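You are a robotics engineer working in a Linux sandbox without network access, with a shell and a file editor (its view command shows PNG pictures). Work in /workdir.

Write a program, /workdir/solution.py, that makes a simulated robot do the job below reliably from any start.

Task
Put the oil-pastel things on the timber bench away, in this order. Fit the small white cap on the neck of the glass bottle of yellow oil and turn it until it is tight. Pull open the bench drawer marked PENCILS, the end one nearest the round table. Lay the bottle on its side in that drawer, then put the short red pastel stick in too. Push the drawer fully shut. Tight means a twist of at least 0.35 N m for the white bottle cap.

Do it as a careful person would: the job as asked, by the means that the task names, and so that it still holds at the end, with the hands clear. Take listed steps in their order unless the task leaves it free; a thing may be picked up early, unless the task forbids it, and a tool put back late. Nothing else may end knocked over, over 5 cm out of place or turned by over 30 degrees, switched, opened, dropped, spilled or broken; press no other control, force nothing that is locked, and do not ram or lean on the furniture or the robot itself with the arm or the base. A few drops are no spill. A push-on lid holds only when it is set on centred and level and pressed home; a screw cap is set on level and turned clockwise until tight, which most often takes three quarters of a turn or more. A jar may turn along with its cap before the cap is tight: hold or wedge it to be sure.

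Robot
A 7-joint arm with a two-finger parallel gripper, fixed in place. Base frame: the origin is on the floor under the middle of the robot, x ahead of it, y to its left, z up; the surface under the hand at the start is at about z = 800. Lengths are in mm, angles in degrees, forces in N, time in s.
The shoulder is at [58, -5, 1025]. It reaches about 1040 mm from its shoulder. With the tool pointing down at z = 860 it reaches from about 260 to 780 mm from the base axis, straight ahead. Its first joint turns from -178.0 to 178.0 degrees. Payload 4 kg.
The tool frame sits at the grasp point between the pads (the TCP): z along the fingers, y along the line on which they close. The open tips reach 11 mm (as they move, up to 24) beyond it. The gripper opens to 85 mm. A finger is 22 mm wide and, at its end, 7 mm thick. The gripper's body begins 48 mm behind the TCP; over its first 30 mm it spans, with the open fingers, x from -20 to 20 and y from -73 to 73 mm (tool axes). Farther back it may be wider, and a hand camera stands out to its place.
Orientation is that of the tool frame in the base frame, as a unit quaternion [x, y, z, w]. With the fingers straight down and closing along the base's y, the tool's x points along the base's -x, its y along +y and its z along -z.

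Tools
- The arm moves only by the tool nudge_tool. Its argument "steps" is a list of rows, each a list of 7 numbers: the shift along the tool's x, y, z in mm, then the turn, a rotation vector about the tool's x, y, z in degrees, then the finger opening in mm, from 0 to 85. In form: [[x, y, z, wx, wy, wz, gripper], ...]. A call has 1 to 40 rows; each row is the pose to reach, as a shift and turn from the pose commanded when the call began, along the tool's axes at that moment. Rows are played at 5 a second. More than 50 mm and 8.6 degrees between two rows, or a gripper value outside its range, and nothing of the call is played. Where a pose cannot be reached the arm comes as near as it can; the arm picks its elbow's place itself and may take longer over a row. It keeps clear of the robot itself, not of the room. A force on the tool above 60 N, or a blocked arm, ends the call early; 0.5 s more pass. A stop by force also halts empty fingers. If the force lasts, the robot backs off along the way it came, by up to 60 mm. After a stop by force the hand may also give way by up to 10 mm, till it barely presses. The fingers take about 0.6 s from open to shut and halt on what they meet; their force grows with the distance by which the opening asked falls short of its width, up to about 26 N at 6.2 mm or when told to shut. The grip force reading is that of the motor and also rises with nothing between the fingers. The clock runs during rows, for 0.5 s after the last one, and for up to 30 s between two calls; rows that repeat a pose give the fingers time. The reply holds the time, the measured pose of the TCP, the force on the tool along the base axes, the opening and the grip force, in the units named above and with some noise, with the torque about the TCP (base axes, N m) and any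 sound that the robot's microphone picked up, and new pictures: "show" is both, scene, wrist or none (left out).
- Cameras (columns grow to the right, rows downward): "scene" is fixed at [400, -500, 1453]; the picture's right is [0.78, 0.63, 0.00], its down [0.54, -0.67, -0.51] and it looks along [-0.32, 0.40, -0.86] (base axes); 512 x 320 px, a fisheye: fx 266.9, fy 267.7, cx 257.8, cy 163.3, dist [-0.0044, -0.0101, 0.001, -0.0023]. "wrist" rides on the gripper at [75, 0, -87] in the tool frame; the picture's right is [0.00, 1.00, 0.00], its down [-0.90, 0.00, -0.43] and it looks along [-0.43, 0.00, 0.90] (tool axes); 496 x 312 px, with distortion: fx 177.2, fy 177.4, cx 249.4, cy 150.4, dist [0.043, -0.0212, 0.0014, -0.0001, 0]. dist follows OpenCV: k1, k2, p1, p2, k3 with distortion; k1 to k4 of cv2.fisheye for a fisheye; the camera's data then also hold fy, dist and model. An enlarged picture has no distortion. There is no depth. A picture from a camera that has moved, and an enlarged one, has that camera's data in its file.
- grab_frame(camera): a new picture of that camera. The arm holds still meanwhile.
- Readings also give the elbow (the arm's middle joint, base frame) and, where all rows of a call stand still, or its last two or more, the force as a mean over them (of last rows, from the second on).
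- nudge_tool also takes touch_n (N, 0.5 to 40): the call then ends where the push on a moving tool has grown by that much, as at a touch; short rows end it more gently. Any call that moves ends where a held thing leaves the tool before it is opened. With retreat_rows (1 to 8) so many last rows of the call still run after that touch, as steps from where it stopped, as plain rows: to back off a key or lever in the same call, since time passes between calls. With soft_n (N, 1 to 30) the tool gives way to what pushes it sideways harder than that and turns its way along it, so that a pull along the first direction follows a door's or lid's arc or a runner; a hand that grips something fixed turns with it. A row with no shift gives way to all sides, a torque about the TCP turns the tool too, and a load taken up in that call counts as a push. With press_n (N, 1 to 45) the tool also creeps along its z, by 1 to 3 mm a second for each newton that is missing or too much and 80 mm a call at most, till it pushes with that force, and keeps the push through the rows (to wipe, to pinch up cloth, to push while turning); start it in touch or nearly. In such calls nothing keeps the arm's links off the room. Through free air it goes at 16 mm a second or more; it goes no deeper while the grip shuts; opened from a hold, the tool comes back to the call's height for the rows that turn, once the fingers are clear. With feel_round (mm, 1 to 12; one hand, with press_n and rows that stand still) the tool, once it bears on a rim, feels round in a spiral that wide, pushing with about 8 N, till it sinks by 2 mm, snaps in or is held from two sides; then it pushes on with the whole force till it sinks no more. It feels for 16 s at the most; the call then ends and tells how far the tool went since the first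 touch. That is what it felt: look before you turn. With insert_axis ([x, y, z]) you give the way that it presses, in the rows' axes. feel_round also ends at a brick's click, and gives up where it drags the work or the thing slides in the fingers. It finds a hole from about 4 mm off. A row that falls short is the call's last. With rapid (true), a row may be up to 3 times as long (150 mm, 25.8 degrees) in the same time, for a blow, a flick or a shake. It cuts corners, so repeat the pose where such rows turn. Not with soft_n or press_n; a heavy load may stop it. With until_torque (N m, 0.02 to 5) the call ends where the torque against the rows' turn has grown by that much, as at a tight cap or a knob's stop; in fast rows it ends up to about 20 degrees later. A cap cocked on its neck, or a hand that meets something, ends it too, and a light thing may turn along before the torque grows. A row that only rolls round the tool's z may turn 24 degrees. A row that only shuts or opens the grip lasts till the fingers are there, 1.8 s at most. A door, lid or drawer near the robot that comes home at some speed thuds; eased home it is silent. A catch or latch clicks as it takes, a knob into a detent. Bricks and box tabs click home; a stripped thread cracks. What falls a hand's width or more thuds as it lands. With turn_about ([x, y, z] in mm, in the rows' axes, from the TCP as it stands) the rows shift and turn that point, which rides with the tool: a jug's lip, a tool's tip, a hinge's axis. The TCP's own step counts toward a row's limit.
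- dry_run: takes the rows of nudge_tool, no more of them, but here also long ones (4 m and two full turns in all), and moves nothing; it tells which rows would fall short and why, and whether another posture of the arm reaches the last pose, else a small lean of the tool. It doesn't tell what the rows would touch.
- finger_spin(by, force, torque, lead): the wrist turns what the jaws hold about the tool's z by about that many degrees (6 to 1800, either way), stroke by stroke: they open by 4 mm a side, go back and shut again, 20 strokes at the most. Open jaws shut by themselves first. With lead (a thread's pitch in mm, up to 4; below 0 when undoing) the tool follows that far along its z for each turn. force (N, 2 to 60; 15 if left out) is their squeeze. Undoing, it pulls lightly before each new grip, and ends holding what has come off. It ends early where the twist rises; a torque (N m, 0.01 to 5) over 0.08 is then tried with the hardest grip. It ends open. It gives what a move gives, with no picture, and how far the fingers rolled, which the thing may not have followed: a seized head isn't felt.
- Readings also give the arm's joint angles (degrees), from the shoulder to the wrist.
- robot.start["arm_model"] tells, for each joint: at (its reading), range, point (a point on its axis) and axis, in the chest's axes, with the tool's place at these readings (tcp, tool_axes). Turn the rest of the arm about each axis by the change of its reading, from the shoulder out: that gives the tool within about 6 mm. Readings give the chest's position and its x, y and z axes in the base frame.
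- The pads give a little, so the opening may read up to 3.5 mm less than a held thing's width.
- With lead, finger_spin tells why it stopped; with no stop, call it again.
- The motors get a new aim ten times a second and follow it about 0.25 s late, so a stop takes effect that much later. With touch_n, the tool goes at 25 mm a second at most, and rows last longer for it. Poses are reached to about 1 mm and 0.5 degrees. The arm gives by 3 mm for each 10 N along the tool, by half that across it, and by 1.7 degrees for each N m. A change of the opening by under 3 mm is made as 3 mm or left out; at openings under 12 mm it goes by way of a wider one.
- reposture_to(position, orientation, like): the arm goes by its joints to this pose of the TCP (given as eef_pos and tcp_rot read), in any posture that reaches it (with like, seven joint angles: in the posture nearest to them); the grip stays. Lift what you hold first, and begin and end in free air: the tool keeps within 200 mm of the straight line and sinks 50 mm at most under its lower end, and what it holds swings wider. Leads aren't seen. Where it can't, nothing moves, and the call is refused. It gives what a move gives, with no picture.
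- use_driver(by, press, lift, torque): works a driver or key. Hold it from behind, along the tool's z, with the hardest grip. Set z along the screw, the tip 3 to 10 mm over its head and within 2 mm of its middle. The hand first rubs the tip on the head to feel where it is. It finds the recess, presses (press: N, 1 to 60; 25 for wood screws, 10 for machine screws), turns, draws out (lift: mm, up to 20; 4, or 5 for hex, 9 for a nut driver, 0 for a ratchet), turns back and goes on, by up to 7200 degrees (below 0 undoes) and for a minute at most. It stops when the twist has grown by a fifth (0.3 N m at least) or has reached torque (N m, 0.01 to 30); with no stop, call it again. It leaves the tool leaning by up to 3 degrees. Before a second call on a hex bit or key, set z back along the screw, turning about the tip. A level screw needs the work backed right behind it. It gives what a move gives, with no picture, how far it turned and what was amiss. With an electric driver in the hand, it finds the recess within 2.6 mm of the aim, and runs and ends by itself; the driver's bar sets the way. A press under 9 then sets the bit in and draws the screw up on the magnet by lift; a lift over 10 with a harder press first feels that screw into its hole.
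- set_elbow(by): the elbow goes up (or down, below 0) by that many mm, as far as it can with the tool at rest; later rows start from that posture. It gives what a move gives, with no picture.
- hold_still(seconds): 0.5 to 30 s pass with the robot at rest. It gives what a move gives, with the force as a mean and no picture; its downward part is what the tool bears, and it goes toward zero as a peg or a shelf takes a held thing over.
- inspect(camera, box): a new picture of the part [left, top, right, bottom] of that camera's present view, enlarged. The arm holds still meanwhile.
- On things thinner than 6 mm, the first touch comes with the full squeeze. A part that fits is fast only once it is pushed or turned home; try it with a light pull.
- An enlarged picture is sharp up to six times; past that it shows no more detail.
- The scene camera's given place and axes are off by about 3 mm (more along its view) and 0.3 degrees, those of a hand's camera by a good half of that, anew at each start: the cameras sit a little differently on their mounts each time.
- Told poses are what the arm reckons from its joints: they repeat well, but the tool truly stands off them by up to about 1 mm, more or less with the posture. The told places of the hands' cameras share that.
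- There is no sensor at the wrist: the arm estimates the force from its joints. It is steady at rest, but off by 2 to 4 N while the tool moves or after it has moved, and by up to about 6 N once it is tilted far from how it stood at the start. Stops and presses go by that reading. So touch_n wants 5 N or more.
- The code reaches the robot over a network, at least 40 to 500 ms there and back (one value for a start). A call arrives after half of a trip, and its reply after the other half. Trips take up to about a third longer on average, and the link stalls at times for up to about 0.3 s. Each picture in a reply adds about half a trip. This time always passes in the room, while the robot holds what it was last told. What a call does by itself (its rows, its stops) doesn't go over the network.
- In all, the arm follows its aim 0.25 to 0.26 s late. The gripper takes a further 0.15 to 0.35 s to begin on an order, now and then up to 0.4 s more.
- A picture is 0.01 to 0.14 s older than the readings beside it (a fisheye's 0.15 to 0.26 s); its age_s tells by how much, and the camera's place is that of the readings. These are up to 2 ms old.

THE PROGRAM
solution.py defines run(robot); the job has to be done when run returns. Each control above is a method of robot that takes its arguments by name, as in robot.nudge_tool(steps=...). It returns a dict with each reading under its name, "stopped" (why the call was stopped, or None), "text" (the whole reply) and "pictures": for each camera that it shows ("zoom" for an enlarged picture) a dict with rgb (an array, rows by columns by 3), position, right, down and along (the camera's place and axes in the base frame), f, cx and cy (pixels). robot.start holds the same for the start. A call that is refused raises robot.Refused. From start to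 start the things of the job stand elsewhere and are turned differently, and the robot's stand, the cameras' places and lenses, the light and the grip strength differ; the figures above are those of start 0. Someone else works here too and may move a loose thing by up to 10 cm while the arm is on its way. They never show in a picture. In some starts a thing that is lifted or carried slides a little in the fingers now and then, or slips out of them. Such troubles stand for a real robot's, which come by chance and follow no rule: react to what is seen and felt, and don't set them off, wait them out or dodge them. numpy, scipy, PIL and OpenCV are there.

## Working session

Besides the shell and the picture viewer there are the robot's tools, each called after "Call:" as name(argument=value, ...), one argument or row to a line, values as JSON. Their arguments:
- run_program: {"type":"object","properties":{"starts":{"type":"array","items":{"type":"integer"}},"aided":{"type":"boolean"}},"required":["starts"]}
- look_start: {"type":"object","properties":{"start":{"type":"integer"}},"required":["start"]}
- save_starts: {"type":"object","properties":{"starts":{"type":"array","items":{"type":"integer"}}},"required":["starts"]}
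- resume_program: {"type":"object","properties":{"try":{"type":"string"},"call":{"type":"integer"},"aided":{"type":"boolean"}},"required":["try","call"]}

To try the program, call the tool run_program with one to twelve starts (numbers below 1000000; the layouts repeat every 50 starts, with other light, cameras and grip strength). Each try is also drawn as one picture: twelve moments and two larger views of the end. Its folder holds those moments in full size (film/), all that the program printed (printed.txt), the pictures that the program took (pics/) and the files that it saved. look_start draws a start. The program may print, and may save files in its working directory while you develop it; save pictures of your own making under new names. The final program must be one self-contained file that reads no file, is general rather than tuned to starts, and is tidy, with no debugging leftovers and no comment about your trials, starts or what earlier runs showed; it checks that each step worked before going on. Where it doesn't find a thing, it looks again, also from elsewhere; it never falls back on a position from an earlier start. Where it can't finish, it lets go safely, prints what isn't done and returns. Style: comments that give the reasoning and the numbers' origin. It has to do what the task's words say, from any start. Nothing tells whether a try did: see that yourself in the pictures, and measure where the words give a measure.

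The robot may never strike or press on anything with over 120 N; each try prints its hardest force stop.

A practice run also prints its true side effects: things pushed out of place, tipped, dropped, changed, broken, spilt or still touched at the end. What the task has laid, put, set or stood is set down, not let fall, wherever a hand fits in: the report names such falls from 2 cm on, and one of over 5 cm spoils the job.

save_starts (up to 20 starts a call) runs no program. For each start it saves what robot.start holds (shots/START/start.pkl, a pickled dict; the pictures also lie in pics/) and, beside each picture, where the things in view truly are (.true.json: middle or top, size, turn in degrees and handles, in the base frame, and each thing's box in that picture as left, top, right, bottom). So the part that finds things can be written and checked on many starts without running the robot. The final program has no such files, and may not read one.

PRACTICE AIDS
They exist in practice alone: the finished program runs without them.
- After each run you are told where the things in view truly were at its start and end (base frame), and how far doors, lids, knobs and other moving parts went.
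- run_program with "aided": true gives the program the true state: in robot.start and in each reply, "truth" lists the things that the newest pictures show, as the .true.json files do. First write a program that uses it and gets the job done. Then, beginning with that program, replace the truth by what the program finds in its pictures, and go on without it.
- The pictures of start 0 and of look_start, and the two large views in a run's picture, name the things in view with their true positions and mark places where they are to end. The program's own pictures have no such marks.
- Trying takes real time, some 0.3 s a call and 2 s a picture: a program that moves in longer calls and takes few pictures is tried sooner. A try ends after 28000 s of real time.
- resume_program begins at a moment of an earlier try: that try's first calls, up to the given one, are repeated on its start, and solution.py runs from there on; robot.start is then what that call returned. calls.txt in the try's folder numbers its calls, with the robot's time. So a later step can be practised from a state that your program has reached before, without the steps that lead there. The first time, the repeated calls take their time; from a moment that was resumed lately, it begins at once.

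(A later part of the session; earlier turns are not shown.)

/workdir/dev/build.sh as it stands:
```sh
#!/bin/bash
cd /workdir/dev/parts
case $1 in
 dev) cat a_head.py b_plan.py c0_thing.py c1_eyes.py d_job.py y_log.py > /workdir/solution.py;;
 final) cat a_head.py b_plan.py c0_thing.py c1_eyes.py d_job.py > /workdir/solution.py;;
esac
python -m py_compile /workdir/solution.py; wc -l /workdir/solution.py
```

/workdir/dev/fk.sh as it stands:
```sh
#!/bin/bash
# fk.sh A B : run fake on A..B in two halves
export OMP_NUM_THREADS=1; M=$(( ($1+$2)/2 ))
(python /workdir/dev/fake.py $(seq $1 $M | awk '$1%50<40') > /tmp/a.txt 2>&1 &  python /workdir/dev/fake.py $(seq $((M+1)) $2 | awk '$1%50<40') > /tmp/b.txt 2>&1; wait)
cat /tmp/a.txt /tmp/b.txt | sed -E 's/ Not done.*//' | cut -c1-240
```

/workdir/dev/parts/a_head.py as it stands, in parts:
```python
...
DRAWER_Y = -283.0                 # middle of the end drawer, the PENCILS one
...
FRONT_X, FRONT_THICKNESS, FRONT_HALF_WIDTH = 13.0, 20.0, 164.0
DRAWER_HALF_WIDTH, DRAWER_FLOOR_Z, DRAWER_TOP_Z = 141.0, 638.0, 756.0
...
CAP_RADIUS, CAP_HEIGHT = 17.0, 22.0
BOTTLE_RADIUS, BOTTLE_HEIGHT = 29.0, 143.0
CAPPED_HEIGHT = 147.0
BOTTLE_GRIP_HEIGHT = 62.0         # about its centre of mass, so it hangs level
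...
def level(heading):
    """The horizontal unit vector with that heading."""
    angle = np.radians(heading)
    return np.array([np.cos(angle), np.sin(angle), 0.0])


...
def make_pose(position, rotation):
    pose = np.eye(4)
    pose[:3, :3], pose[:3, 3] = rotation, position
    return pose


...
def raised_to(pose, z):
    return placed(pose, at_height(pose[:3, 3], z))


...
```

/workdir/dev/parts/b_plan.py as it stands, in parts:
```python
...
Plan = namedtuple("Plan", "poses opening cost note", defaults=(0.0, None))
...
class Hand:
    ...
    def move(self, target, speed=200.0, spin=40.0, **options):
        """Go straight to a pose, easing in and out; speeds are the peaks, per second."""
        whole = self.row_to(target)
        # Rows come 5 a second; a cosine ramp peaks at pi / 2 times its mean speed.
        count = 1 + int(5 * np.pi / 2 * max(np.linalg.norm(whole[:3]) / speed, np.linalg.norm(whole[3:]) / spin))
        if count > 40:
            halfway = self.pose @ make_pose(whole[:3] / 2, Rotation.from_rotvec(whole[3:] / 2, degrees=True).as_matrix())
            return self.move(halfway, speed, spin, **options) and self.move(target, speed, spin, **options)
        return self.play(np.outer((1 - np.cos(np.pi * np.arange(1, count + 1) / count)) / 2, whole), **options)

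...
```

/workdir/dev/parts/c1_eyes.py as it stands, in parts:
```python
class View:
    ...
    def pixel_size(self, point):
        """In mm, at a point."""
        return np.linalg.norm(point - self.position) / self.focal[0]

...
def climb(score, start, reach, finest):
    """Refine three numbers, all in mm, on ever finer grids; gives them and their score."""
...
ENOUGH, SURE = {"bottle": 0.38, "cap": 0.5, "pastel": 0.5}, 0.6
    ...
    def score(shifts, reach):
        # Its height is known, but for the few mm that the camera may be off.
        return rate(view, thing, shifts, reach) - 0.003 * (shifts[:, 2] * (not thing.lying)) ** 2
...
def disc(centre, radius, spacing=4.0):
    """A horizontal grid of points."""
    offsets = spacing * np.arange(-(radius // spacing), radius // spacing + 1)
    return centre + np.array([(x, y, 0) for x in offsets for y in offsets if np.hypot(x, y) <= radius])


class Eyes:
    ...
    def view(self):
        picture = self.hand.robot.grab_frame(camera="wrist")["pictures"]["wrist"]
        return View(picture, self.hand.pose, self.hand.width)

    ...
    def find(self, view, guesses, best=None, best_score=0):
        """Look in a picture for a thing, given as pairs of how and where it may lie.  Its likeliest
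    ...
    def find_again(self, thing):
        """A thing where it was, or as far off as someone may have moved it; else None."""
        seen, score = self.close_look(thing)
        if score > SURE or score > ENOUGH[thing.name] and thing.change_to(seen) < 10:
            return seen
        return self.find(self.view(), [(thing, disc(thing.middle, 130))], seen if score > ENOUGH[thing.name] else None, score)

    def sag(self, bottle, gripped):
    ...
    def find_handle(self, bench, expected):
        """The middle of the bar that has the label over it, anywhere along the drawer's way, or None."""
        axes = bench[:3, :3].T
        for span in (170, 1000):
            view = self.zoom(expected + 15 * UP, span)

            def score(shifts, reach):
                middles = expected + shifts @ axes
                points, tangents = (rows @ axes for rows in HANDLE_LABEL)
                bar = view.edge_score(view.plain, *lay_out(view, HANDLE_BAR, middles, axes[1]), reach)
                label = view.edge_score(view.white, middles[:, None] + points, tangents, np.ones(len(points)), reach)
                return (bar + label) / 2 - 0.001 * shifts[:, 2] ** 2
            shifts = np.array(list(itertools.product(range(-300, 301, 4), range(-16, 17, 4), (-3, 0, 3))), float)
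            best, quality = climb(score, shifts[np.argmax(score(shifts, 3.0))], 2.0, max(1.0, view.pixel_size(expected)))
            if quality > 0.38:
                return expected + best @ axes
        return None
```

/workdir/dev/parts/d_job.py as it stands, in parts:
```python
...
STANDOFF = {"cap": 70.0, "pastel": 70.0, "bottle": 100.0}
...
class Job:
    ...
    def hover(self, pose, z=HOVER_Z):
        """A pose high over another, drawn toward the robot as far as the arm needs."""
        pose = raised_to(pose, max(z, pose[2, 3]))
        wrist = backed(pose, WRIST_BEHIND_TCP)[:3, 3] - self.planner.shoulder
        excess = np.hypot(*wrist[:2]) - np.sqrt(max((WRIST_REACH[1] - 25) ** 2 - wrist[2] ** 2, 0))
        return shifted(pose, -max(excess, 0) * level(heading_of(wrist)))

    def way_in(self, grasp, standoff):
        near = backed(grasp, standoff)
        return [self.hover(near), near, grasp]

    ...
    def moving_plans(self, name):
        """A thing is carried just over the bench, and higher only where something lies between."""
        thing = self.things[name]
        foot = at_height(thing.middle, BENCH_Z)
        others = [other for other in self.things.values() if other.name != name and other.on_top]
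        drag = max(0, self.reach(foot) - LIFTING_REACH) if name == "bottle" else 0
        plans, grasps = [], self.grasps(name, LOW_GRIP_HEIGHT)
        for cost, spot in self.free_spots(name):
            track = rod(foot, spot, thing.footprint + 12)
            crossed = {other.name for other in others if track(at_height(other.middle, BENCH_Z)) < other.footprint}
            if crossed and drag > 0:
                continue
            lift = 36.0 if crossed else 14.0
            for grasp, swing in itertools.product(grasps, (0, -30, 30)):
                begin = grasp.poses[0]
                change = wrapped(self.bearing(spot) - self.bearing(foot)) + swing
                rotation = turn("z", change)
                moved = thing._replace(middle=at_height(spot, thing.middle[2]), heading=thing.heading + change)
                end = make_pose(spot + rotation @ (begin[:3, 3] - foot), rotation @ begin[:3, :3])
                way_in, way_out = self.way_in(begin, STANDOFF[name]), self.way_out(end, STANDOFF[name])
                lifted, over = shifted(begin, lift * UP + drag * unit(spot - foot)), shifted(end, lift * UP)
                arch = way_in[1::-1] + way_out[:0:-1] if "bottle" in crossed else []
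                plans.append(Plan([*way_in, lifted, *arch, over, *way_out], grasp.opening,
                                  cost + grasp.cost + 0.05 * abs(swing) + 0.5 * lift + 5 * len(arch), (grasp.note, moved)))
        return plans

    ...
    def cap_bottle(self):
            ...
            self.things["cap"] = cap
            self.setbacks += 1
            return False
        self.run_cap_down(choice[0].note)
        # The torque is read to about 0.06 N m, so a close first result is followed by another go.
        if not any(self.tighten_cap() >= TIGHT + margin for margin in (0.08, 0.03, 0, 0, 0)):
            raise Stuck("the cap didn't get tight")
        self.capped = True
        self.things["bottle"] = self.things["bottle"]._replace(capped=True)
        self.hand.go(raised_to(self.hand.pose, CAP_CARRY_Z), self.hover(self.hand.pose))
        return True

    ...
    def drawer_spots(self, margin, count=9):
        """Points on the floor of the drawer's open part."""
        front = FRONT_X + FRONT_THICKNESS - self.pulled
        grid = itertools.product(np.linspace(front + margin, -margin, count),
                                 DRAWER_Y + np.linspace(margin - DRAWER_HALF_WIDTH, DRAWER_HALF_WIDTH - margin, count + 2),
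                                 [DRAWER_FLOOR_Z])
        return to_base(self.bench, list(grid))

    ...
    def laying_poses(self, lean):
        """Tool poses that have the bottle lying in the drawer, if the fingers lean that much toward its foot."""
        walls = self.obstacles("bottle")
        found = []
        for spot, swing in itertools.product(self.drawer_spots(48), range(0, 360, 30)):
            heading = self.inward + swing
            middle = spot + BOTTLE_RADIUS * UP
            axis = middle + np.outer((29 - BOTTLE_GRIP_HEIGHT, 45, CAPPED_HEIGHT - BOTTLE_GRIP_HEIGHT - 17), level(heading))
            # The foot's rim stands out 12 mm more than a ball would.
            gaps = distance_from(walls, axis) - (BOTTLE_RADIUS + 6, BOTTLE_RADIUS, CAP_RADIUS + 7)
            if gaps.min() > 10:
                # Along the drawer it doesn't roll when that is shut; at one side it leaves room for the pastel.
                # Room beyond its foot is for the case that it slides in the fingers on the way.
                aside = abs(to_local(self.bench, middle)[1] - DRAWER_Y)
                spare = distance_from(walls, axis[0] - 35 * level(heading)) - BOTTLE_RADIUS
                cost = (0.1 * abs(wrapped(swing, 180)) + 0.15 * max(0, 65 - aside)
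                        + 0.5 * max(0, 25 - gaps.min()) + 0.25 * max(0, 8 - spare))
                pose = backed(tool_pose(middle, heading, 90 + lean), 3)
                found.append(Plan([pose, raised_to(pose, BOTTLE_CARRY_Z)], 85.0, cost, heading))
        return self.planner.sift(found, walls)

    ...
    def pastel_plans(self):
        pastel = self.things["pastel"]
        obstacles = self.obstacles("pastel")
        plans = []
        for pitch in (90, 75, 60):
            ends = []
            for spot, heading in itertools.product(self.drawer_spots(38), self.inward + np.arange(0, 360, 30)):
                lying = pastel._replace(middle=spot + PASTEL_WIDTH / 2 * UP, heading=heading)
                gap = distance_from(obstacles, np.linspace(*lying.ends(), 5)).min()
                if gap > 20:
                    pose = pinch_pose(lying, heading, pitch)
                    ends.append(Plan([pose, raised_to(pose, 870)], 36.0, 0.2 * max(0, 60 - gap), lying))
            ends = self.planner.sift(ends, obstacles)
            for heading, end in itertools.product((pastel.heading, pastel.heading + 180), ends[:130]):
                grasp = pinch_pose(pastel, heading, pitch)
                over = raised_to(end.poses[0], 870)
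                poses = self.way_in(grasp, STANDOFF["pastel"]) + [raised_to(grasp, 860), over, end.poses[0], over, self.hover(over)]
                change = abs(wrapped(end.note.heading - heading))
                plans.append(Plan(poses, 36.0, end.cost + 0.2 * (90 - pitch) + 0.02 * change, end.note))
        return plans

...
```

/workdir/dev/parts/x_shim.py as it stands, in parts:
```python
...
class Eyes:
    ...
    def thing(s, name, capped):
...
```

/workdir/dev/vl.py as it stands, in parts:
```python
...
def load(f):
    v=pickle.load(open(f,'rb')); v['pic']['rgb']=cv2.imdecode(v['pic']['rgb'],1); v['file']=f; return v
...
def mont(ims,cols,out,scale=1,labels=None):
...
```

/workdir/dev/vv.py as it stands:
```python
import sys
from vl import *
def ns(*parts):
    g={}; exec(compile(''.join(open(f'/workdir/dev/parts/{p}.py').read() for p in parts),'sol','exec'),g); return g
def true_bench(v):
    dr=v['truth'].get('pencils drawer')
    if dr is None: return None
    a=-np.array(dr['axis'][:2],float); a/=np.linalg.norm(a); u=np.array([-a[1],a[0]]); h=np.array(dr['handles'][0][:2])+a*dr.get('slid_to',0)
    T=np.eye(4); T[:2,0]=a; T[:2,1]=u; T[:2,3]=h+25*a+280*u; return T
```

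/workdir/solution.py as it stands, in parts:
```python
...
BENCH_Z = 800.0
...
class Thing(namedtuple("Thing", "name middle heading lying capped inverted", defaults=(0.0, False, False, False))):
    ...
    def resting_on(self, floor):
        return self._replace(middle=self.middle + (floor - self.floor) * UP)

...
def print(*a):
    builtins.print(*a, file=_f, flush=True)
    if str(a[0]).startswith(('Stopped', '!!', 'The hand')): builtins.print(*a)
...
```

```bash
cd /workdir; for d in runs/02[6-9]_* runs/03*; do [ -f $d/log.txt ] && echo -n "$(basename $d | sed s/_start/:/)=$(grep -E 'TORQUE|!! torque' $d/log.txt | awk '{print $NF}' | tr '\n' ',') "; done; echo; grep -E "turn_step|TORQUE|torque" runs/034_start22/log.txt | sed -E 's/nudge_tool<turn_step<//; s/<[a-z_<]*//' | cut -c1-175 | head -62
```

```text
026:126=0.49, 026:127=0.34,0.52, 027:116= 027:126=0.41, 027:128=0.54, 027:129=0.4, 027:130=0.52, 027:131=0.51, 027:132=0.36, 027:133=0.17,0.37, 027:134=0.44, 027:135=0.46, 027:136=0.43, 027:137=0.36, 029:132=0.52, 029:138=0.44, 029:139=0.34,0.5, 029:150=0.47, 029:151=0.37, 029:152=0.38, 029:153=0.41, 029:154=0.51, 029:155= 029:156=0.43, 029:157=0.46, 029:166= 030:139=0.57, 030:155=0.44, 030:157=0.55, 030:158=0.5, 030:159=0.46, 030:160=0.42, 030:161=0.4, 030:162=0.3,0.48, 030:163=0.47, 030:164=0.37, 030:165=0.53, 030:166=0.39, 031:2=0.39,0.42, 031:3=0.52, 031:4=0.55, 031:5=0.42,0.46, 031:6=0.41,0.48, 031:7=0.54, 031:8=0.42,0.5, 031:9=0.35,0.5, 032:10=0.45, 032:11= 032:12=0.4,0.46, 032:13=0.5, 032:14=0.51, 032:16=0.49, 032:17=0.4,0.47, 032:5=0.4,0.49, 033:11=0.35,0.36,0.46, 033:12= 033:13=0.49, 033:18=0.42,0.51, 033:19= 033:20=0.51, 033:21=0.53, 034:12=0.49, 034:19=0.58, 034:21=0.5, 034:22=0.33,0.36,0.42, 034:23=0.44, 034:24=0.49, 
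158 t276 tighten_cap p [710.6, -4.5, 916.6] F [-1.8, 2.1, 1.1] M [-0.41, -0.24, 0.04] w 85.2 0.0 j [6, 54, 18, 45, -15, 83, -65] 
159 t277 tighten_cap p [710.6, -4.7, 916.7] F [-1.8, 1.4, 0.9] M [-0.16, -0.15, 0.02] w 85.2 0.1 j [6, 54, 19, 45, -15, 83, -69] 
160 t279 tighten_cap p [710.7, -4.9, 915.6] F [-0.8, -0.4, 0.2] M [0.1, 0.0, -0.03] w 85.2 0.0 j [6, 54, 20, 45, -16, 83, -72] 
161 t281 tighten_cap p [710.7, -4.8, 916.5] F [0.1, -0.5, -0.7] M [0.08, 0.12, -0.08] w 85.2 0.2 j [6, 54, 20, 45, -16, 83, -76] 
164 t285 tighten_cap p [711.4, -4.1, 897.8] F [-5.8, 1.1, 15.3] M [-0.01, -0.38, 0.01] w 85.2 0.1 j [7, 54, 20, 49, -16, 78, -75] mean force: [-4.77, 0.98, 12.11]
165 t287 tighten_cap p [711.5, -4.0, 897.7] F [-4.3, 0.6, 23.3] M [0.01, -0.25, -0.01] w 85.2 0.0 j [7, 54, 20, 49, -16, 78, -75] mean force: [-4.35, 0.6, 23.37]
166 t288 tighten_cap p [711.6, -4.0, 897.5] F [-2.6, 0.9, 31.5] M [0.0, -0.06, -0.01] w 85.2 0.0 j [7, 54, 20, 50, -16, 77, -75] mean force: [-2.57, 1.05, 31.41]
167 t290 tighten_cap p [711.8, -4.0, 897.5] F [-3.7, 1.0, 38.7] M [-0.03, -0.01, 0.09] w 85.2 0.1 j [7, 54, 20, 50, -17, 77, -75] mean force: [-3.74, 0.87, 38.45]
168 t292 tighten_cap p [711.9, -3.9, 897.4] F [-3.7, 0.6, 44.6] M [-0.02, 0.07, 0.05] w 85.2 0.0 j [7, 54, 20, 50, -17, 77, -75] mean force: [-3.64, 0.66, 43.74]
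169 t293 tighten_cap p [711.9, -3.8, 897.4] F [-0.4, 2.0, 43.8] M [-0.13, 0.4, 0.24] w 85.2 0.1 j [7, 54, 21, 50, -17, 76, -79] 
170 t295 tighten_cap p [711.8, -3.9, 897.3] F [0.5, 0.3, 45.2] M [-0.15, 0.52, 0.26] w 85.2 0.2 j [8, 54, 22, 50, -18, 77, -82] 
171 t296 tighten_cap p [712.0, -4.0, 897.5] F [-3.8, 1.2, 43.2] M [-0.34, 0.23, 0.29] w 85.2 0.1 j [8, 54, 22, 50, -19, 77, -86] 
172 t298 tighten_cap p [711.7, -4.5, 897.5] F [-2.2, 2.5, 44.3] M [-0.24, 0.14, 0.3] w 85.2 0.1 j [8, 54, 23, 50, -19, 77, -89] 
173 t300 tighten_cap p [711.0, -5.9, 897.4] F [-2.0, -0.6, 44.8] M [-0.07, 0.16, 0.34] w 85.2 0.1 j [8, 54, 24, 51, -20, 77, -93] 
174 t301 tighten_cap p [710.1, -5.9, 897.4] F [-2.4, -2.8, 43.6] M [0.27, 0.01, 0.25] w 85.2 0.0 j [9, 54, 25, 51, -21, 77, -96] 
175 t303 tighten_cap p [709.2, -6.3, 897.4] F [-1.6, -3.2, 42.9] M [0.2, 0.11, 0.32] w 85.2 0.1 j [9, 54, 26, 52, -21, 77, -100] 
176 t304 tighten_cap p [709.2, -6.7, 897.3] F [-4.6, 0.2, 43.7] M [-0.01, -0.1, 0.41] w 85.2 0.0 j [9, 54, 26, 52, -22, 77, -103] 
177 t306 tighten_cap p [708.5, -7.5, 897.3] F [-2.0, -0.3, 44.7] M [0.15, -0.03, 0.29] w 85.2 0.1 j [9, 54, 27, 52, -23, 77, -107] 
178 t309 tighten_cap p [710.0, -4.7, 899.6] F [-1.7, 1.6, 0.5] M [-0.28, -0.33, -0.11] w 85.2 0.0 j [9, 55, 27, 48, -22, 80, -109] mean force: [-1.76, 1.66, 1.33]
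!! torque 0.33
181 t316 tighten_cap p [710.3, -4.4, 915.3] F [-2.0, 3.0, 1.0] M [-0.47, -0.32, 0.05] w 85.2 0.0 j [5, 54, 16, 46, -13, 82, -53] 
182 t317 tighten_cap p [710.5, -4.3, 916.1] F [-1.3, 2.4, 1.7] M [-0.38, -0.23, -0.01] w 85.2 0.0 j [5, 54, 16, 45, -13, 82, -56] 
183 t319 tighten_cap p [710.2, -4.0, 915.8] F [-2.2, 2.1, 0.5] M [-0.31, -0.37, 0.02] w 85.2 0.1 j [5, 54, 17, 45, -14, 82, -60] 
184 t320 tighten_cap p [710.3, -4.0, 915.7] F [-1.8, 1.4, 0.4] M [-0.18, -0.33, 0.01] w 85.2 0.0 j [6, 54, 18, 45, -15, 82, -64] 
187 t325 tighten_cap p [710.8, -4.1, 897.8] F [-4.2, 2.1, 15.8] M [-0.36, -0.05, -0.03] w 85.2 0.1 j [6, 54, 18, 48, -15, 79, -64] mean force: [-3.85, 2.2, 12.55]
188 t326 tighten_cap p [710.7, -4.1, 897.6] F [-5.9, 1.5, 24.2] M [-0.28, -0.11, -0.02] w 85.2 0.1 j [6, 54, 18, 49, -15, 78, -63] mean force: [-5.55, 2.13, 23.51]
189 t328 tighten_cap p [710.7, -4.1, 897.5] F [-4.1, 1.9, 31.2] M [-0.31, 0.05, -0.04] w 85.2 0.0 j [6, 54, 18, 49, -15, 77, -63] mean force: [-4.31, 1.98, 31.02]
190 t330 tighten_cap p [710.9, -4.2, 897.4] F [-4.0, 2.8, 38.1] M [-0.36, 0.16, -0.05] w 85.2 0.0 j [6, 54, 18, 50, -15, 77, -63] mean force: [-4.06, 2.75, 38.06]
191 t331 tighten_cap p [711.1, -4.2, 897.3] F [-3.8, 2.5, 43.8] M [-0.37, 0.26, -0.05] w 85.2 0.0 j [6, 54, 18, 50, -15, 77, -63] mean force: [-3.88, 2.53, 43.46]
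192 t333 tighten_cap p [711.0, -4.8, 897.5] F [-2.6, 1.7, 44.2] M [-0.29, 0.28, 0.52] w 85.2 0.0 j [6, 54, 18, 50, -15, 77, -66] 
193 t334 tighten_cap p [711.1, -5.1, 897.5] F [-2.1, 2.4, 44.6] M [-0.34, 0.28, 0.54] w 85.2 0.1 j [7, 54, 19, 50, -16, 77, -70] 
194 t336 tighten_cap p [711.1, -5.1, 897.5] F [-2.6, 0.6, 43.5] M [-0.23, 0.34, 0.41] w 85.2 0.1 j [7, 54, 20, 50, -17, 77, -73] 
195 t338 tighten_cap p [711.1, -5.6, 897.5] F [-3.1, -0.3, 44.7] M [-0.09, 0.25, 0.49] w 85.2 0.0 j [7, 54, 21, 50, -17, 77, -77] 
196 t339 tighten_cap p [710.4, -7.0, 897.4] F [0.8, 0.1, 44.0] M [-0.12, 0.33, 0.34] w 85.2 0.1 j [7, 54, 22, 50, -18, 77, -81] 
197 t341 tighten_cap p [710.6, -7.3, 897.4] F [-2.8, 0.0, 42.9] M [-0.08, 0.13, 0.45] w 85.2 0.0 j [8, 54, 22, 51, -19, 77, -84] 
198 t342 tighten_cap p [710.4, -7.3, 897.2] F [-5.2, 0.4, 45.2] M [-0.13, -0.16, 0.38] w 85.2 0.0 j [8, 54, 23, 50, -19, 78, -88] 
199 t344 tighten_cap p [710.1, -8.6, 897.4] F [-1.9, -0.3, 44.7] M [-0.09, 0.22, 0.39] w 85.2 0.0 j [8, 54, 24, 50, -20, 77, -91] 
200 t346 tighten_cap p [709.7, -9.9, 897.5] F [-0.8, 0.9, 43.5] M [-0.05, 0.25, 0.31] w 85.2 0.1 j [8, 54, 25, 50, -21, 77, -95] 
201 t349 tighten_cap p [710.2, -4.2, 899.5] F [-3.2, -0.2, 0.9] M [-0.06, -0.63, -0.11] w 85.2 0.1 j [8, 55, 25, 47, -21, 81, -97] mean force: [-3.12, -0.24, 1.54]
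  TORQUE 0.36
204 t355 tighten_cap p [709.7, -3.9, 915.0] F [-2.9, 1.6, -1.1] M [-0.2, -0.55, 0.08] w 85.2 0.0 j [4, 54, 13, 45, -11, 82, -40] 
205 t357 tighten_cap p [709.9, -4.5, 915.0] F [-1.5, 1.9, -1.6] M [-0.32, -0.32, 0.05] w 85.2 0.1 j [4, 54, 14, 45, -11, 82, -44] 
206 t358 tighten_cap p [709.9, -4.3, 914.6] F [0.7, 1.7, -2.2] M [-0.2, 0.0, 0.12] w 85.2 0.0 j [5, 54, 15, 45, -12, 82, -48] 
207 t360 tighten_cap p [709.4, -4.5, 915.2] F [-0.6, 1.1, -1.7] M [-0.11, -0.16, 0.09] w 85.2 0.0 j [5, 54, 16, 46, -13, 82, -52] 
212 t366 tighten_cap p [711.0, -4.4, 897.9] F [-2.7, 0.8, 15.5] M [-0.12, -0.26, 0.11] w 85.2 0.1 j [5, 54, 15, 49, -13, 78, -51] mean force: [-2.37, 0.71, 12.36]
213 t368 tighten_cap p [711.5, -4.4, 897.7] F [-3.1, 0.2, 24.1] M [-0.12, -0.19, 0.07] w 85.2 0.1 j [5, 54, 15, 50, -13, 77, -51] mean force: [-3.12, 0.22, 23.58]
214 t370 tighten_cap p [712.0, -4.5, 897.5] F [-3.7, 0.8, 31.9] M [-0.18, -0.16, 0.08] w 85.2 0.1 j [5, 53, 15, 50, -13, 76, -51] mean force: [-3.72, 1.0, 31.57]
215 t371 tighten_cap p [712.5, -4.5, 897.4] F [-5.8, 1.9, 39.1] M [-0.27, -0.22, 0.05] w 85.2 0.0 j [5, 53, 15, 51, -13, 75, -51] mean force: [-6.02, 1.34, 38.65]
216 t373 tighten_cap p [712.5, -4.5, 897.3] F [-2.7, 1.4, 43.4] M [-0.27, -0.02, 0.07] w 85.2 0.1 j [5, 53, 16, 51, -13, 75, -51] mean force: [-2.9, 1.42, 43.37]
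217 t374 tighten_cap p [712.3, -4.7, 897.3] F [-1.8, 2.2, 44.5] M [-0.43, -0.16, 0.3] w 85.2 0.1 j [6, 53, 16, 50, -13, 76, -54] 
218 t376 tighten_cap p [712.4, -5.0, 897.4] F [-1.5, 1.7, 43.4] M [-0.49, 0.02, 0.5] w 85.2 0.0 j [6, 53, 17, 51, -14, 76, -58] 
219 t378 tighten_cap p [712.2, -5.9, 897.2] F [-2.1, 2.0, 43.7] M [-0.53, -0.04, 0.5] w 85.2 0.1 j [6, 53, 18, 51, -14, 76, -61] 
220 t379 tighten_cap p [711.6, -6.7, 897.3] F [-0.2, 0.6, 44.0] M [-0.47, 0.13, 0.46] w 85.2 0.0 j [6, 54, 19, 50, -15, 76, -65] 
221 t381 tighten_cap p [711.8, -6.8, 897.3] F [-1.2, 0.1, 43.6] M [-0.34, 0.15, 0.47] w 85.2 0.0 j [7, 53, 20, 51, -16, 76, -69] 
222 t382 tighten_cap p [711.4, -6.6, 897.3] F [-1.1, 0.9, 44.5] M [-0.46, 0.18, 0.47] w 85.2 0.0 j [7, 54, 20, 50, -17, 77, -72] 
223 t384 tighten_cap p [711.4, -7.2, 897.3] F [-0.8, -0.2, 44.1] M [-0.26, 0.26, 0.51] w 85.2 0.2 j [7, 54, 21, 51, -17, 76, -76] 
224 t386 tighten_cap p [711.4, -7.6, 897.2] F [-0.9, -0.7, 45.3] M [-0.18, 0.32, 0.49] w 85.2 0.0 j [8, 54, 22, 51, -18, 76, -79] 
225 t387 tighten_cap p [711.5, -7.8, 897.2] F [0.2, 0.5, 43.1] M [-0.25, 0.39, 0.61] w 85.2 0.1 j [8, 54, 23, 50, -19, 77, -83] 
226 t391 tighten_cap p [709.2, -4.5, 898.8] F [-0.1, -0.4, 1.0] M [-0.05, -0.17, -0.02] w 85.2 0.0 j [8, 55, 23, 48, -19, 80, -85] mean force: [0.17, -0.62, 1.8]
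  TORQUE 0.42
```

```bash
cd /workdir/dev; python - <<'E'
p='parts/d_job.py'; s=open(p).read()
s=s.replace('''self.things["bottle"] = self.things["bottle"]._replace(capped=True)
''','''self.things["bottle"] = self.things["bottle"]._replace(capped=True).resting_on(BENCH_Z)
'''); open(p,'w').write(s)
E
./build.sh final; awk 'length>120{print FILENAME": "FNR": "length}' parts/{a_head,b_plan,c0_thing,c1_eyes,d_job}.py; python -m pyflakes ../solution.py 2>&1 | head; python - <<'E'
import ast,re,collections
src=open('/workdir/solution.py').read(); t=ast.parse(src)
names=set()
for n in ast.walk(t):
    if isinstance(n,(ast.FunctionDef,ast.ClassDef)): names.add(n.name)
for n in t.body:
    if isinstance(n,ast.Assign):
        for x in ast.walk(n.targets[0]):
            if isinstance(x,ast.Name): names.add(x.id)
for n in sorted(names):
    if len(re.findall(r'\b'+n+r'\b',src))<2: print('unused',n)
E
```

```text
1607 /workdir/solution.py
parts/b_plan.py: 230: 121
parts/c1_eyes.py: 300: 126
parts/c1_eyes.py: 336: 121
parts/d_job.py: 317: 123
parts/d_job.py: 611: 123
parts/d_job.py: 626: 124
parts/d_job.py: 708: 132
python3.13: No module named pyflakes
unused run
```

```bash
cd /workdir/dev; python - <<'E'
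def rep(p,a,b):
    s=open(p).read(); assert s.count(a)==1,(p,a); open(p,'w').write(s.replace(a,b))
rep('parts/b_plan.py','''            halfway = self.pose @ make_pose(whole[:3] / 2, Rotation.from_rotvec(whole[3:] / 2, degrees=True).as_matrix())
''','''            half_turn = Rotation.from_rotvec(whole[3:] / 2, degrees=True).as_matrix()
            halfway = self.pose @ make_pose(whole[:3] / 2, half_turn)
''')
rep('parts/c1_eyes.py','''        return self.find(self.view(), [(thing, disc(thing.middle, 130))], seen if score > ENOUGH[thing.name] else None, score)
''','''        best = seen if score > ENOUGH[thing.name] else None
        return self.find(self.view(), [(thing, disc(thing.middle, 130))], best, score)
''')
rep('parts/c1_eyes.py','''            best, quality = climb(score, shifts[np.argmax(score(shifts, 3.0))], 2.0, max(1.0, view.pixel_size(expected)))
''','''            start = shifts[np.argmax(score(shifts, 3.0))]
            best, quality = climb(score, start, 2.0, max(1.0, view.pixel_size(expected)))
''')
rep('parts/d_job.py','''                plans.append(Plan([*way_in, lifted, *arch, over, *way_out], grasp.opening,
                                  cost + grasp.cost + 0.05 * abs(swing) + 0.5 * lift + 5 * len(arch), (grasp.note, moved)))
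''','''                total = cost + grasp.cost + 0.05 * abs(swing) + 0.5 * lift + 5 * len(arch)
                plans.append(Plan([*way_in, lifted, *arch, over, *way_out], grasp.opening, total, (grasp.note, moved)))
''')
rep('parts/d_job.py','''        front = FRONT_X + FRONT_THICKNESS - self.pulled
        grid = itertools.product(np.linspace(front + margin, -margin, count),
                                 DRAWER_Y + np.linspace(margin - DRAWER_HALF_WIDTH, DRAWER_HALF_WIDTH - margin, count + 2),
                                 [DRAWER_FLOOR_Z])
''','''        front, side = FRONT_X + FRONT_THICKNESS - self.pulled, DRAWER_HALF_WIDTH - margin
        grid = itertools.product(np.linspace(front + margin, -margin, count),
                                 DRAWER_Y + np.linspace(-side, side, count + 2), [DRAWER_FLOOR_Z])
''')
rep('parts/d_job.py','''            axis = middle + np.outer((29 - BOTTLE_GRIP_HEIGHT, 45, CAPPED_HEIGHT - BOTTLE_GRIP_HEIGHT - 17), level(heading))
            # The foot's rim stands out 12 mm more than a ball would.
''','''            # Balls for its foot, shoulder and cap; the rims at both ends stand out of theirs.
            heights = np.array([BOTTLE_RADIUS, 107, CAPPED_HEIGHT - CAP_RADIUS])
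            axis = middle + np.outer(heights - BOTTLE_GRIP_HEIGHT, level(heading))
''')
rep('parts/d_job.py','''                poses = self.way_in(grasp, STANDOFF["pastel"]) + [raised_to(grasp, 860), over, end.poses[0], over, self.hover(over)]
''','''                poses = [*self.way_in(grasp, STANDOFF["pastel"]), raised_to(grasp, 860),
                         over, end.poses[0], over, self.hover(over)]
''')
E
./build.sh dev; awk 'length>120{print FILENAME": "FNR": "length}' parts/{a_head,b_plan,c0_thing,c1_eyes,d_job}.py; ./fk.sh 0 9; cp -r parts old/parts_035
```

```text
1668 /workdir/solution.py
0 t279 cpu11/2 c13 j11 B:bottle14 cap=X B:cap14 cap1 lay7 [bottle -131,37 h-0 pull 280] put4
1 t288 cpu11/2 c20 j14 B:bottle12 cap=X B:cap13 cap1 lay8 [bottle -166,-50 h30 pull 300] put12
2 t313 cpu14/2 c17 j16 B:bottle15 cap=X B:cap13 cap1 lay7 [bottle -145,50 h-30 pull 300] put=X B:pastel19 put2
3 t255 cpu10/2 c17 j16 B:bottle22 cap0 lay7 [bottle -145,-50 h30 pull 300] put6
4 t287 cpu12/2 c17 j16 B:bottle13 cap=X B:cap33 cap1 lay7 [bottle -145,-50 h30 pull 300] put10
5 t298 cpu12/2 c13 j16 B:bottle14 cap=X B:cap49 cap0 lay7 [bottle -145,50 h-30 pull 300] put3
6 t284 cpu12/2 c17 j13 B:bottle15 cap=X B:cap20 cap0 lay8 [bottle -145,-50 h30 pull 300] put3
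7 t284 cpu10/2 c14 j16 B:bottle16 cap=X B:cap20 cap1 lay7 [bottle -145,50 h-30 pull 300] put1
8 t267 cpu8/2 c17 j18 B:bottle15 cap0 lay9 [bottle -111,-50 h150 pull 270] put7
9 t308 cpu14/2 c17 j18 B:bottle14 cap=X B:cap19 cap1 lay7 [bottle -145,50 h-30 pull 300] put=X B:pastel19 put1
```

Call:
run_program(
  starts=[167,168,169,170,171,172,173,174,175,176,177,178],
)

```text
start 167: the program ran to its end; ended at 483 s after 230 calls; force stops 0; side effects: none; picture: runs/035_start167/film.png
truly, at the start (base frame, mm): linseed oil bottle middle [803.0, 360.0, 871.0], turned -27.0 degrees; pencils drawer middle [747.0, 417.0, 670.0], slid to 0.0 (shut 0.0, open 340.0); dark red pastel middle [646.0, 532.0, 806.0], turned -67.0 degrees
truly, at the end (base frame, mm): pencils drawer middle [747.0, 417.0, 670.0], slid to -0.0 (shut 0.0, open 340.0)
truly, parts that move: pencils drawer slides from 0 (shut) to 340 (open) mm: 0 at the start, 0 to 293.1 on the way, -0 at the end; rags drawer slides from 0 (shut) to 340 (open) mm: 0 at the start, 0 to 0 on the way, 0 at the end
!! no handle None 293.2503197599444
!! no handle None 293.2503197599444
!! no handle None 293.2503197599444
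!! no handle None 293.2503197599444

start 168: the program ran to its end; ended at 341 s after 173 calls; force stops 0; side effects: none; picture: runs/035_start168/film.png
truly, at the start (base frame, mm): linseed oil bottle middle [618.0, 639.0, 871.0], turned -6.0 degrees; pencils drawer middle [728.0, 399.0, 670.0], slid to 0.0 (shut 0.0, open 340.0); dark red pastel middle [954.0, 420.0, 806.0], turned 110.0 degrees; white bottle cap middle [551.0, 481.0, 811.0], turned -45.0 degrees
truly, at the end (base frame, mm): pencils drawer middle [728.0, 399.0, 670.0], slid to -0.0 (shut 0.0, open 340.0)
truly, parts that move: pencils drawer slides from 0 (shut) to 340 (open) mm: 0 at the start, 0 to 296 on the way, -0 at the end; rags drawer slides from 0 (shut) to 340 (open) mm: 0 at the start, 0 to 0 on the way, 0 at the end; easel board turns from 0 (shut) to 65 (open) degrees: -0 at the start, -0 to -0 on the way, -0 at the end

start 169: the program ran to its end; ended at 333 s after 170 calls; force stops 0; side effects: none; picture: runs/035_start169/film.png
truly, at the start (base frame, mm): linseed oil bottle middle [1034.0, -104.0, 871.0], turned -89.0 degrees; pencils drawer middle [747.0, -183.0, 670.0], slid to 0.0 (shut 0.0, open 340.0); dark red pastel middle [823.0, -211.0, 806.0], turned 137.0 degrees
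truly, at the end (base frame, mm): pencils drawer middle [747.0, -183.0, 670.0], slid to -0.0 (shut 0.0, open 340.0)
truly, parts that move: pencils drawer slides from 0 (shut) to 340 (open) mm: 0 at the start, 0 to 298.9 on the way, -0 at the end; rags drawer slides from 0 (shut) to 340 (open) mm: 0 at the start, 0 to 0 on the way, 0 at the end

start 170: the program ran to its end; ended at 421 s after 186 calls; force stops 0; side effects: none; picture: runs/035_start170/film.png
truly, at the start (base frame, mm): linseed oil bottle middle [374.0, -834.0, 871.0], turned -77.0 degrees; pencils drawer middle [367.0, -647.0, 670.0], slid to 0.0 (shut 0.0, open 340.0); dark red pastel middle [390.0, -689.0, 806.0], turned 95.0 degrees
truly, at the end (base frame, mm): pencils drawer middle [367.0, -647.0, 670.0], slid to -0.0 (shut 0.0, open 340.0)
truly, parts that move: pencils drawer slides from 0 (shut) to 340 (open) mm: 0 at the start, 0 to 298.9 on the way, -0 at the end; rags drawer slides from 0 (shut) to 340 (open) mm: 0 at the start, 0 to 0 on the way, 0 at the end

start 171: the program ran to its end; ended at 333 s after 180 calls; force stops 0; side effects: none; picture: runs/035_start171/film.png
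truly, at the start (base frame, mm): linseed oil bottle middle [524.0, 443.0, 871.0], turned 3.0 degrees; pencils drawer middle [647.0, 367.0, 670.0], slid to 0.0 (shut 0.0, open 340.0)
truly, at the end (base frame, mm): pencils drawer middle [647.0, 367.0, 670.0], slid to 0.0 (shut 0.0, open 340.0)
truly, parts that move: pencils drawer slides from 0 (shut) to 340 (open) mm: 0 at the start, 0 to 268.1 on the way, 0 at the end; rags drawer slides from 0 (shut) to 340 (open) mm: 0 at the start, 0 to 0 on the way, 0 at the end

start 172: the program ran to its end; ended at 331 s after 159 calls; force stops 0; side effects: none; picture: runs/035_start172/film.png
truly, at the start (base frame, mm): linseed oil bottle middle [872.0, 100.0, 871.0], turned 45.0 degrees; pencils drawer middle [799.0, -237.0, 670.0], slid to 0.0 (shut 0.0, open 340.0); dark red pastel middle [712.0, -272.0, 806.0], turned -5.0 degrees
truly, at the end (base frame, mm): pencils drawer middle [799.0, -237.0, 670.0], slid to 0.0 (shut 0.0, open 340.0)
truly, parts that move: pencils drawer slides from 0 (shut) to 340 (open) mm: 0 at the start, 0 to 297.5 on the way, 0 at the end; rags drawer slides from 0 (shut) to 340 (open) mm: 0 at the start, 0 to 0 on the way, 0 at the end
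!! sag 8.0 [698.3 -12.3 873.5]
!! again bottle [ 529.3 -452.5  667. ] [ 491.3 -464.5  667. ]

start 173: the program ran to its end; ended at 327 s after 175 calls; force stops 0; side effects: none; picture: runs/035_start173/film.png
truly, at the start (base frame, mm): linseed oil bottle middle [724.0, 553.0, 871.0], turned -101.0 degrees; pencils drawer middle [597.0, 367.0, 670.0], slid to 0.0 (shut 0.0, open 340.0); dark red pastel middle [614.0, 129.0, 806.0], turned -78.0 degrees
truly, at the end (base frame, mm): pencils drawer middle [597.0, 367.0, 670.0], slid to 0.0 (shut 0.0, open 340.0)
truly, parts that move: pencils drawer slides from 0 (shut) to 340 (open) mm: 0 at the start, 0 to 229.7 on the way, 0 at the end; rags drawer slides from 0 (shut) to 340 (open) mm: 0 at the start, 0 to 0 on the way, 0 at the end

start 174: the program ran to its end; ended at 337 s after 182 calls; force stops 0; side effects: none; picture: runs/035_start174/film.png
truly, at the start (base frame, mm): linseed oil bottle middle [805.0, 241.0, 871.0], turned -162.0 degrees; pencils drawer middle [647.0, 317.0, 670.0], slid to 0.0 (shut 0.0, open 340.0); dark red pastel middle [620.0, 233.0, 806.0], turned -49.0 degrees; raw linen canvas middle [825.0, 0.0, 809.0], turned -88.0 degrees
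truly, at the end (base frame, mm): pencils drawer middle [647.0, 317.0, 670.0], slid to -0.0 (shut 0.0, open 340.0)
truly, parts that move: pencils drawer slides from 0 (shut) to 340 (open) mm: 0 at the start, 0 to 268.2 on the way, -0 at the end; rags drawer slides from 0 (shut) to 340 (open) mm: 0 at the start, 0 to 0 on the way, 0 at the end; easel board turns from 0 (shut) to 65 (open) degrees: -0 at the start, -0 to -0 on the way, -0 at the end; stamps drawer slides from 0 (shut) to 340 (open) mm: 0 at the start, 0 to 0 on the way, 0 at the end

start 175: the program ran to its end; ended at 326 s after 168 calls; force stops 0; side effects: none; picture: runs/035_start175/film.png
truly, at the start (base frame, mm): linseed oil bottle middle [646.0, -792.0, 871.0], turned -171.0 degrees; pencils drawer middle [399.0, -728.0, 670.0], slid to 0.0 (shut 0.0, open 340.0); dark red pastel middle [142.0, -886.0, 806.0], turned -150.0 degrees; white bottle cap middle [481.0, -551.0, 811.0], turned -135.0 degrees
truly, at the end (base frame, mm): pencils drawer middle [399.0, -728.0, 670.0], slid to -0.0 (shut 0.0, open 340.0)
truly, parts that move: pencils drawer slides from 0 (shut) to 340 (open) mm: 0 at the start, 0 to 298.7 on the way, -0 at the end; rags drawer slides from 0 (shut) to 340 (open) mm: 0 at the start, 0 to 0 on the way, 0 at the end; stamps drawer slides from 0 (shut) to 340 (open) mm: 0 at the start, 0 to 0 on the way, 0 at the end

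start 176: the program ran to its end; ended at 356 s after 194 calls; force stops 0; side effects: none; picture: runs/035_start176/film.png
truly, at the start (base frame, mm): linseed oil bottle middle [716.0, -35.0, 871.0], turned -16.0 degrees; pencils drawer middle [682.0, -304.0, 670.0], slid to 0.0 (shut 0.0, open 340.0); dark red pastel middle [766.0, -361.0, 806.0], turned -139.0 degrees
truly, at the end (base frame, mm): pencils drawer middle [682.0, -304.0, 670.0], slid to 0.0 (shut 0.0, open 340.0)
truly, parts that move: pencils drawer slides from 0 (shut) to 340 (open) mm: 0 at the start, 0 to 299.7 on the way, 0 at the end; rags drawer slides from 0 (shut) to 340 (open) mm: 0 at the start, 0 to 0 on the way, 0 at the end
!! torque 0.22

start 177: the program ran to its end; ended at 337 s after 182 calls; force stops 0; side effects: none; picture: runs/035_start177/film.png
truly, at the start (base frame, mm): linseed oil bottle middle [507.0, -675.0, 871.0], turned -134.0 degrees; pencils drawer middle [317.0, -597.0, 670.0], slid to 0.0 (shut 0.0, open 340.0); dark red pastel middle [237.0, -636.0, 806.0], turned -118.0 degrees
truly, at the end (base frame, mm): pencils drawer middle [317.0, -597.0, 670.0], slid to 0.0 (shut 0.0, open 340.0)
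truly, parts that move: pencils drawer slides from 0 (shut) to 340 (open) mm: 0 at the start, 0 to 258.3 on the way, 0 at the end; rags drawer slides from 0 (shut) to 340 (open) mm: 0 at the start, 0 to 0 on the way, 0 at the end
!! torque 0.28

start 178: the program ran to its end; ended at 383 s after 208 calls; force stops 0; side effects: none; picture: runs/035_start178/film.png
truly, at the start (base frame, mm): linseed oil bottle middle [296.0, -853.0, 871.0], turned -29.0 degrees; pencils drawer middle [267.0, -597.0, 670.0], slid to 0.0 (shut 0.0, open 340.0); dark red pastel middle [183.0, -496.0, 806.0], turned 38.0 degrees; white bottle cap middle [450.0, -530.0, 811.0], turned 180.0 degrees
truly, at the end (base frame, mm): pencils drawer middle [267.0, -597.0, 670.0], slid to 0.0 (shut 0.0, open 340.0)
truly, parts that move: pencils drawer slides from 0 (shut) to 340 (open) mm: 0 at the start, 0 to 259.5 on the way, 0 at the end; easel board turns from 0 (shut) to 65 (open) degrees: -0 at the start, -0 to -0 on the way, -0 at the end; rags drawer slides from 0 (shut) to 340 (open) mm: 0 at the start, 0 to 0 on the way, 0 at the end
!! sag 28.0 [  59.7 -617.   872.8]
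!! let go 141
```

```bash
cd /workdir; grep -nE "HANDLE|no handle|PIC.*find_handle" runs/035_start167/log.txt; grep -E "TORQUE|torque" runs/035_*/log.txt | sed 's/runs.035_start//; s/.log.txt//' | tr '\n' ' '; cd dev; cat > t25.py <<'E'
from t6 import *
import sys
fs=[f for f in sorted(glob.glob(f'/workdir/runs/{sys.argv[1]}/v*{sys.argv[4] if len(sys.argv)>4 else ""}.pkl')) if int(sys.argv[2])<=int(f.split('/')[-1][1:4])<=int(sys.argv[3])]
mont([load(f)['pic']['rgb'] for f in fs],3 if len(fs)<10 else 4,'/workdir/view/m.png',0.9 if len(fs)<10 else 0.7,[f.split('/')[-1] for f in fs])
E
python t25.py 035_start167 0 300 find_handle
```

```text
165:144 PIC zoom<find_handle<see_handle<take_handle<slide_drawer<open_drawer
166:  HANDLE [3.5 1.  1.5] 0.0
174:152 PIC zoom<find_handle<see_handle<slide_drawer<open_drawer
175:153 PIC zoom<find_handle<see_handle<slide_drawer<open_drawer
176:!! no handle None 293.2503197599444
236:203 PIC zoom<find_handle<see_handle<take_handle<slide_drawer<shut_drawer
237:204 PIC zoom<find_handle<see_handle<take_handle<slide_drawer<shut_drawer
238:!! no handle None 293.2503197599444
243:209 PIC zoom<find_handle<see_handle<take_handle<slide_drawer<shut_drawer
244:210 PIC zoom<find_handle<see_handle<take_handle<slide_drawer<shut_drawer
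245:!! no handle None 293.2503197599444
250:215 PIC zoom<find_handle<see_handle<take_handle<slide_drawer<shut_drawer
251:216 PIC zoom<find_handle<see_handle<take_handle<slide_drawer<shut_drawer
252:!! no handle None 293.2503197599444
257:221 PIC zoom<find_handle<see_handle<take_handle<slide_drawer<shut_drawer
258:  HANDLE [ 2.  -4.   0.5] 293.2503197599444
266:229 PIC zoom<find_handle<see_handle<slide_drawer<shut_drawer
267:  HANDLE [-1.  -0.5  1. ] -1.707552293384822
167:  TORQUE 0.41 167:  TORQUE 0.46 168:  TORQUE 0.44 169:  TORQUE 0.47 170:  TORQUE 0.59 171:  TORQUE 0.46 172:  TORQUE 0.54 173:  TORQUE 0.58 174:  TORQUE 0.45 175:  TORQUE 0.49 176:  TORQUE 0.37 176:!! torque 0.22 176:  TORQUE 0.38 177:!! torque 0.28 177:  TORQUE 0.44 178:  TORQUE 0.38 178:  TORQUE 0.47 
```

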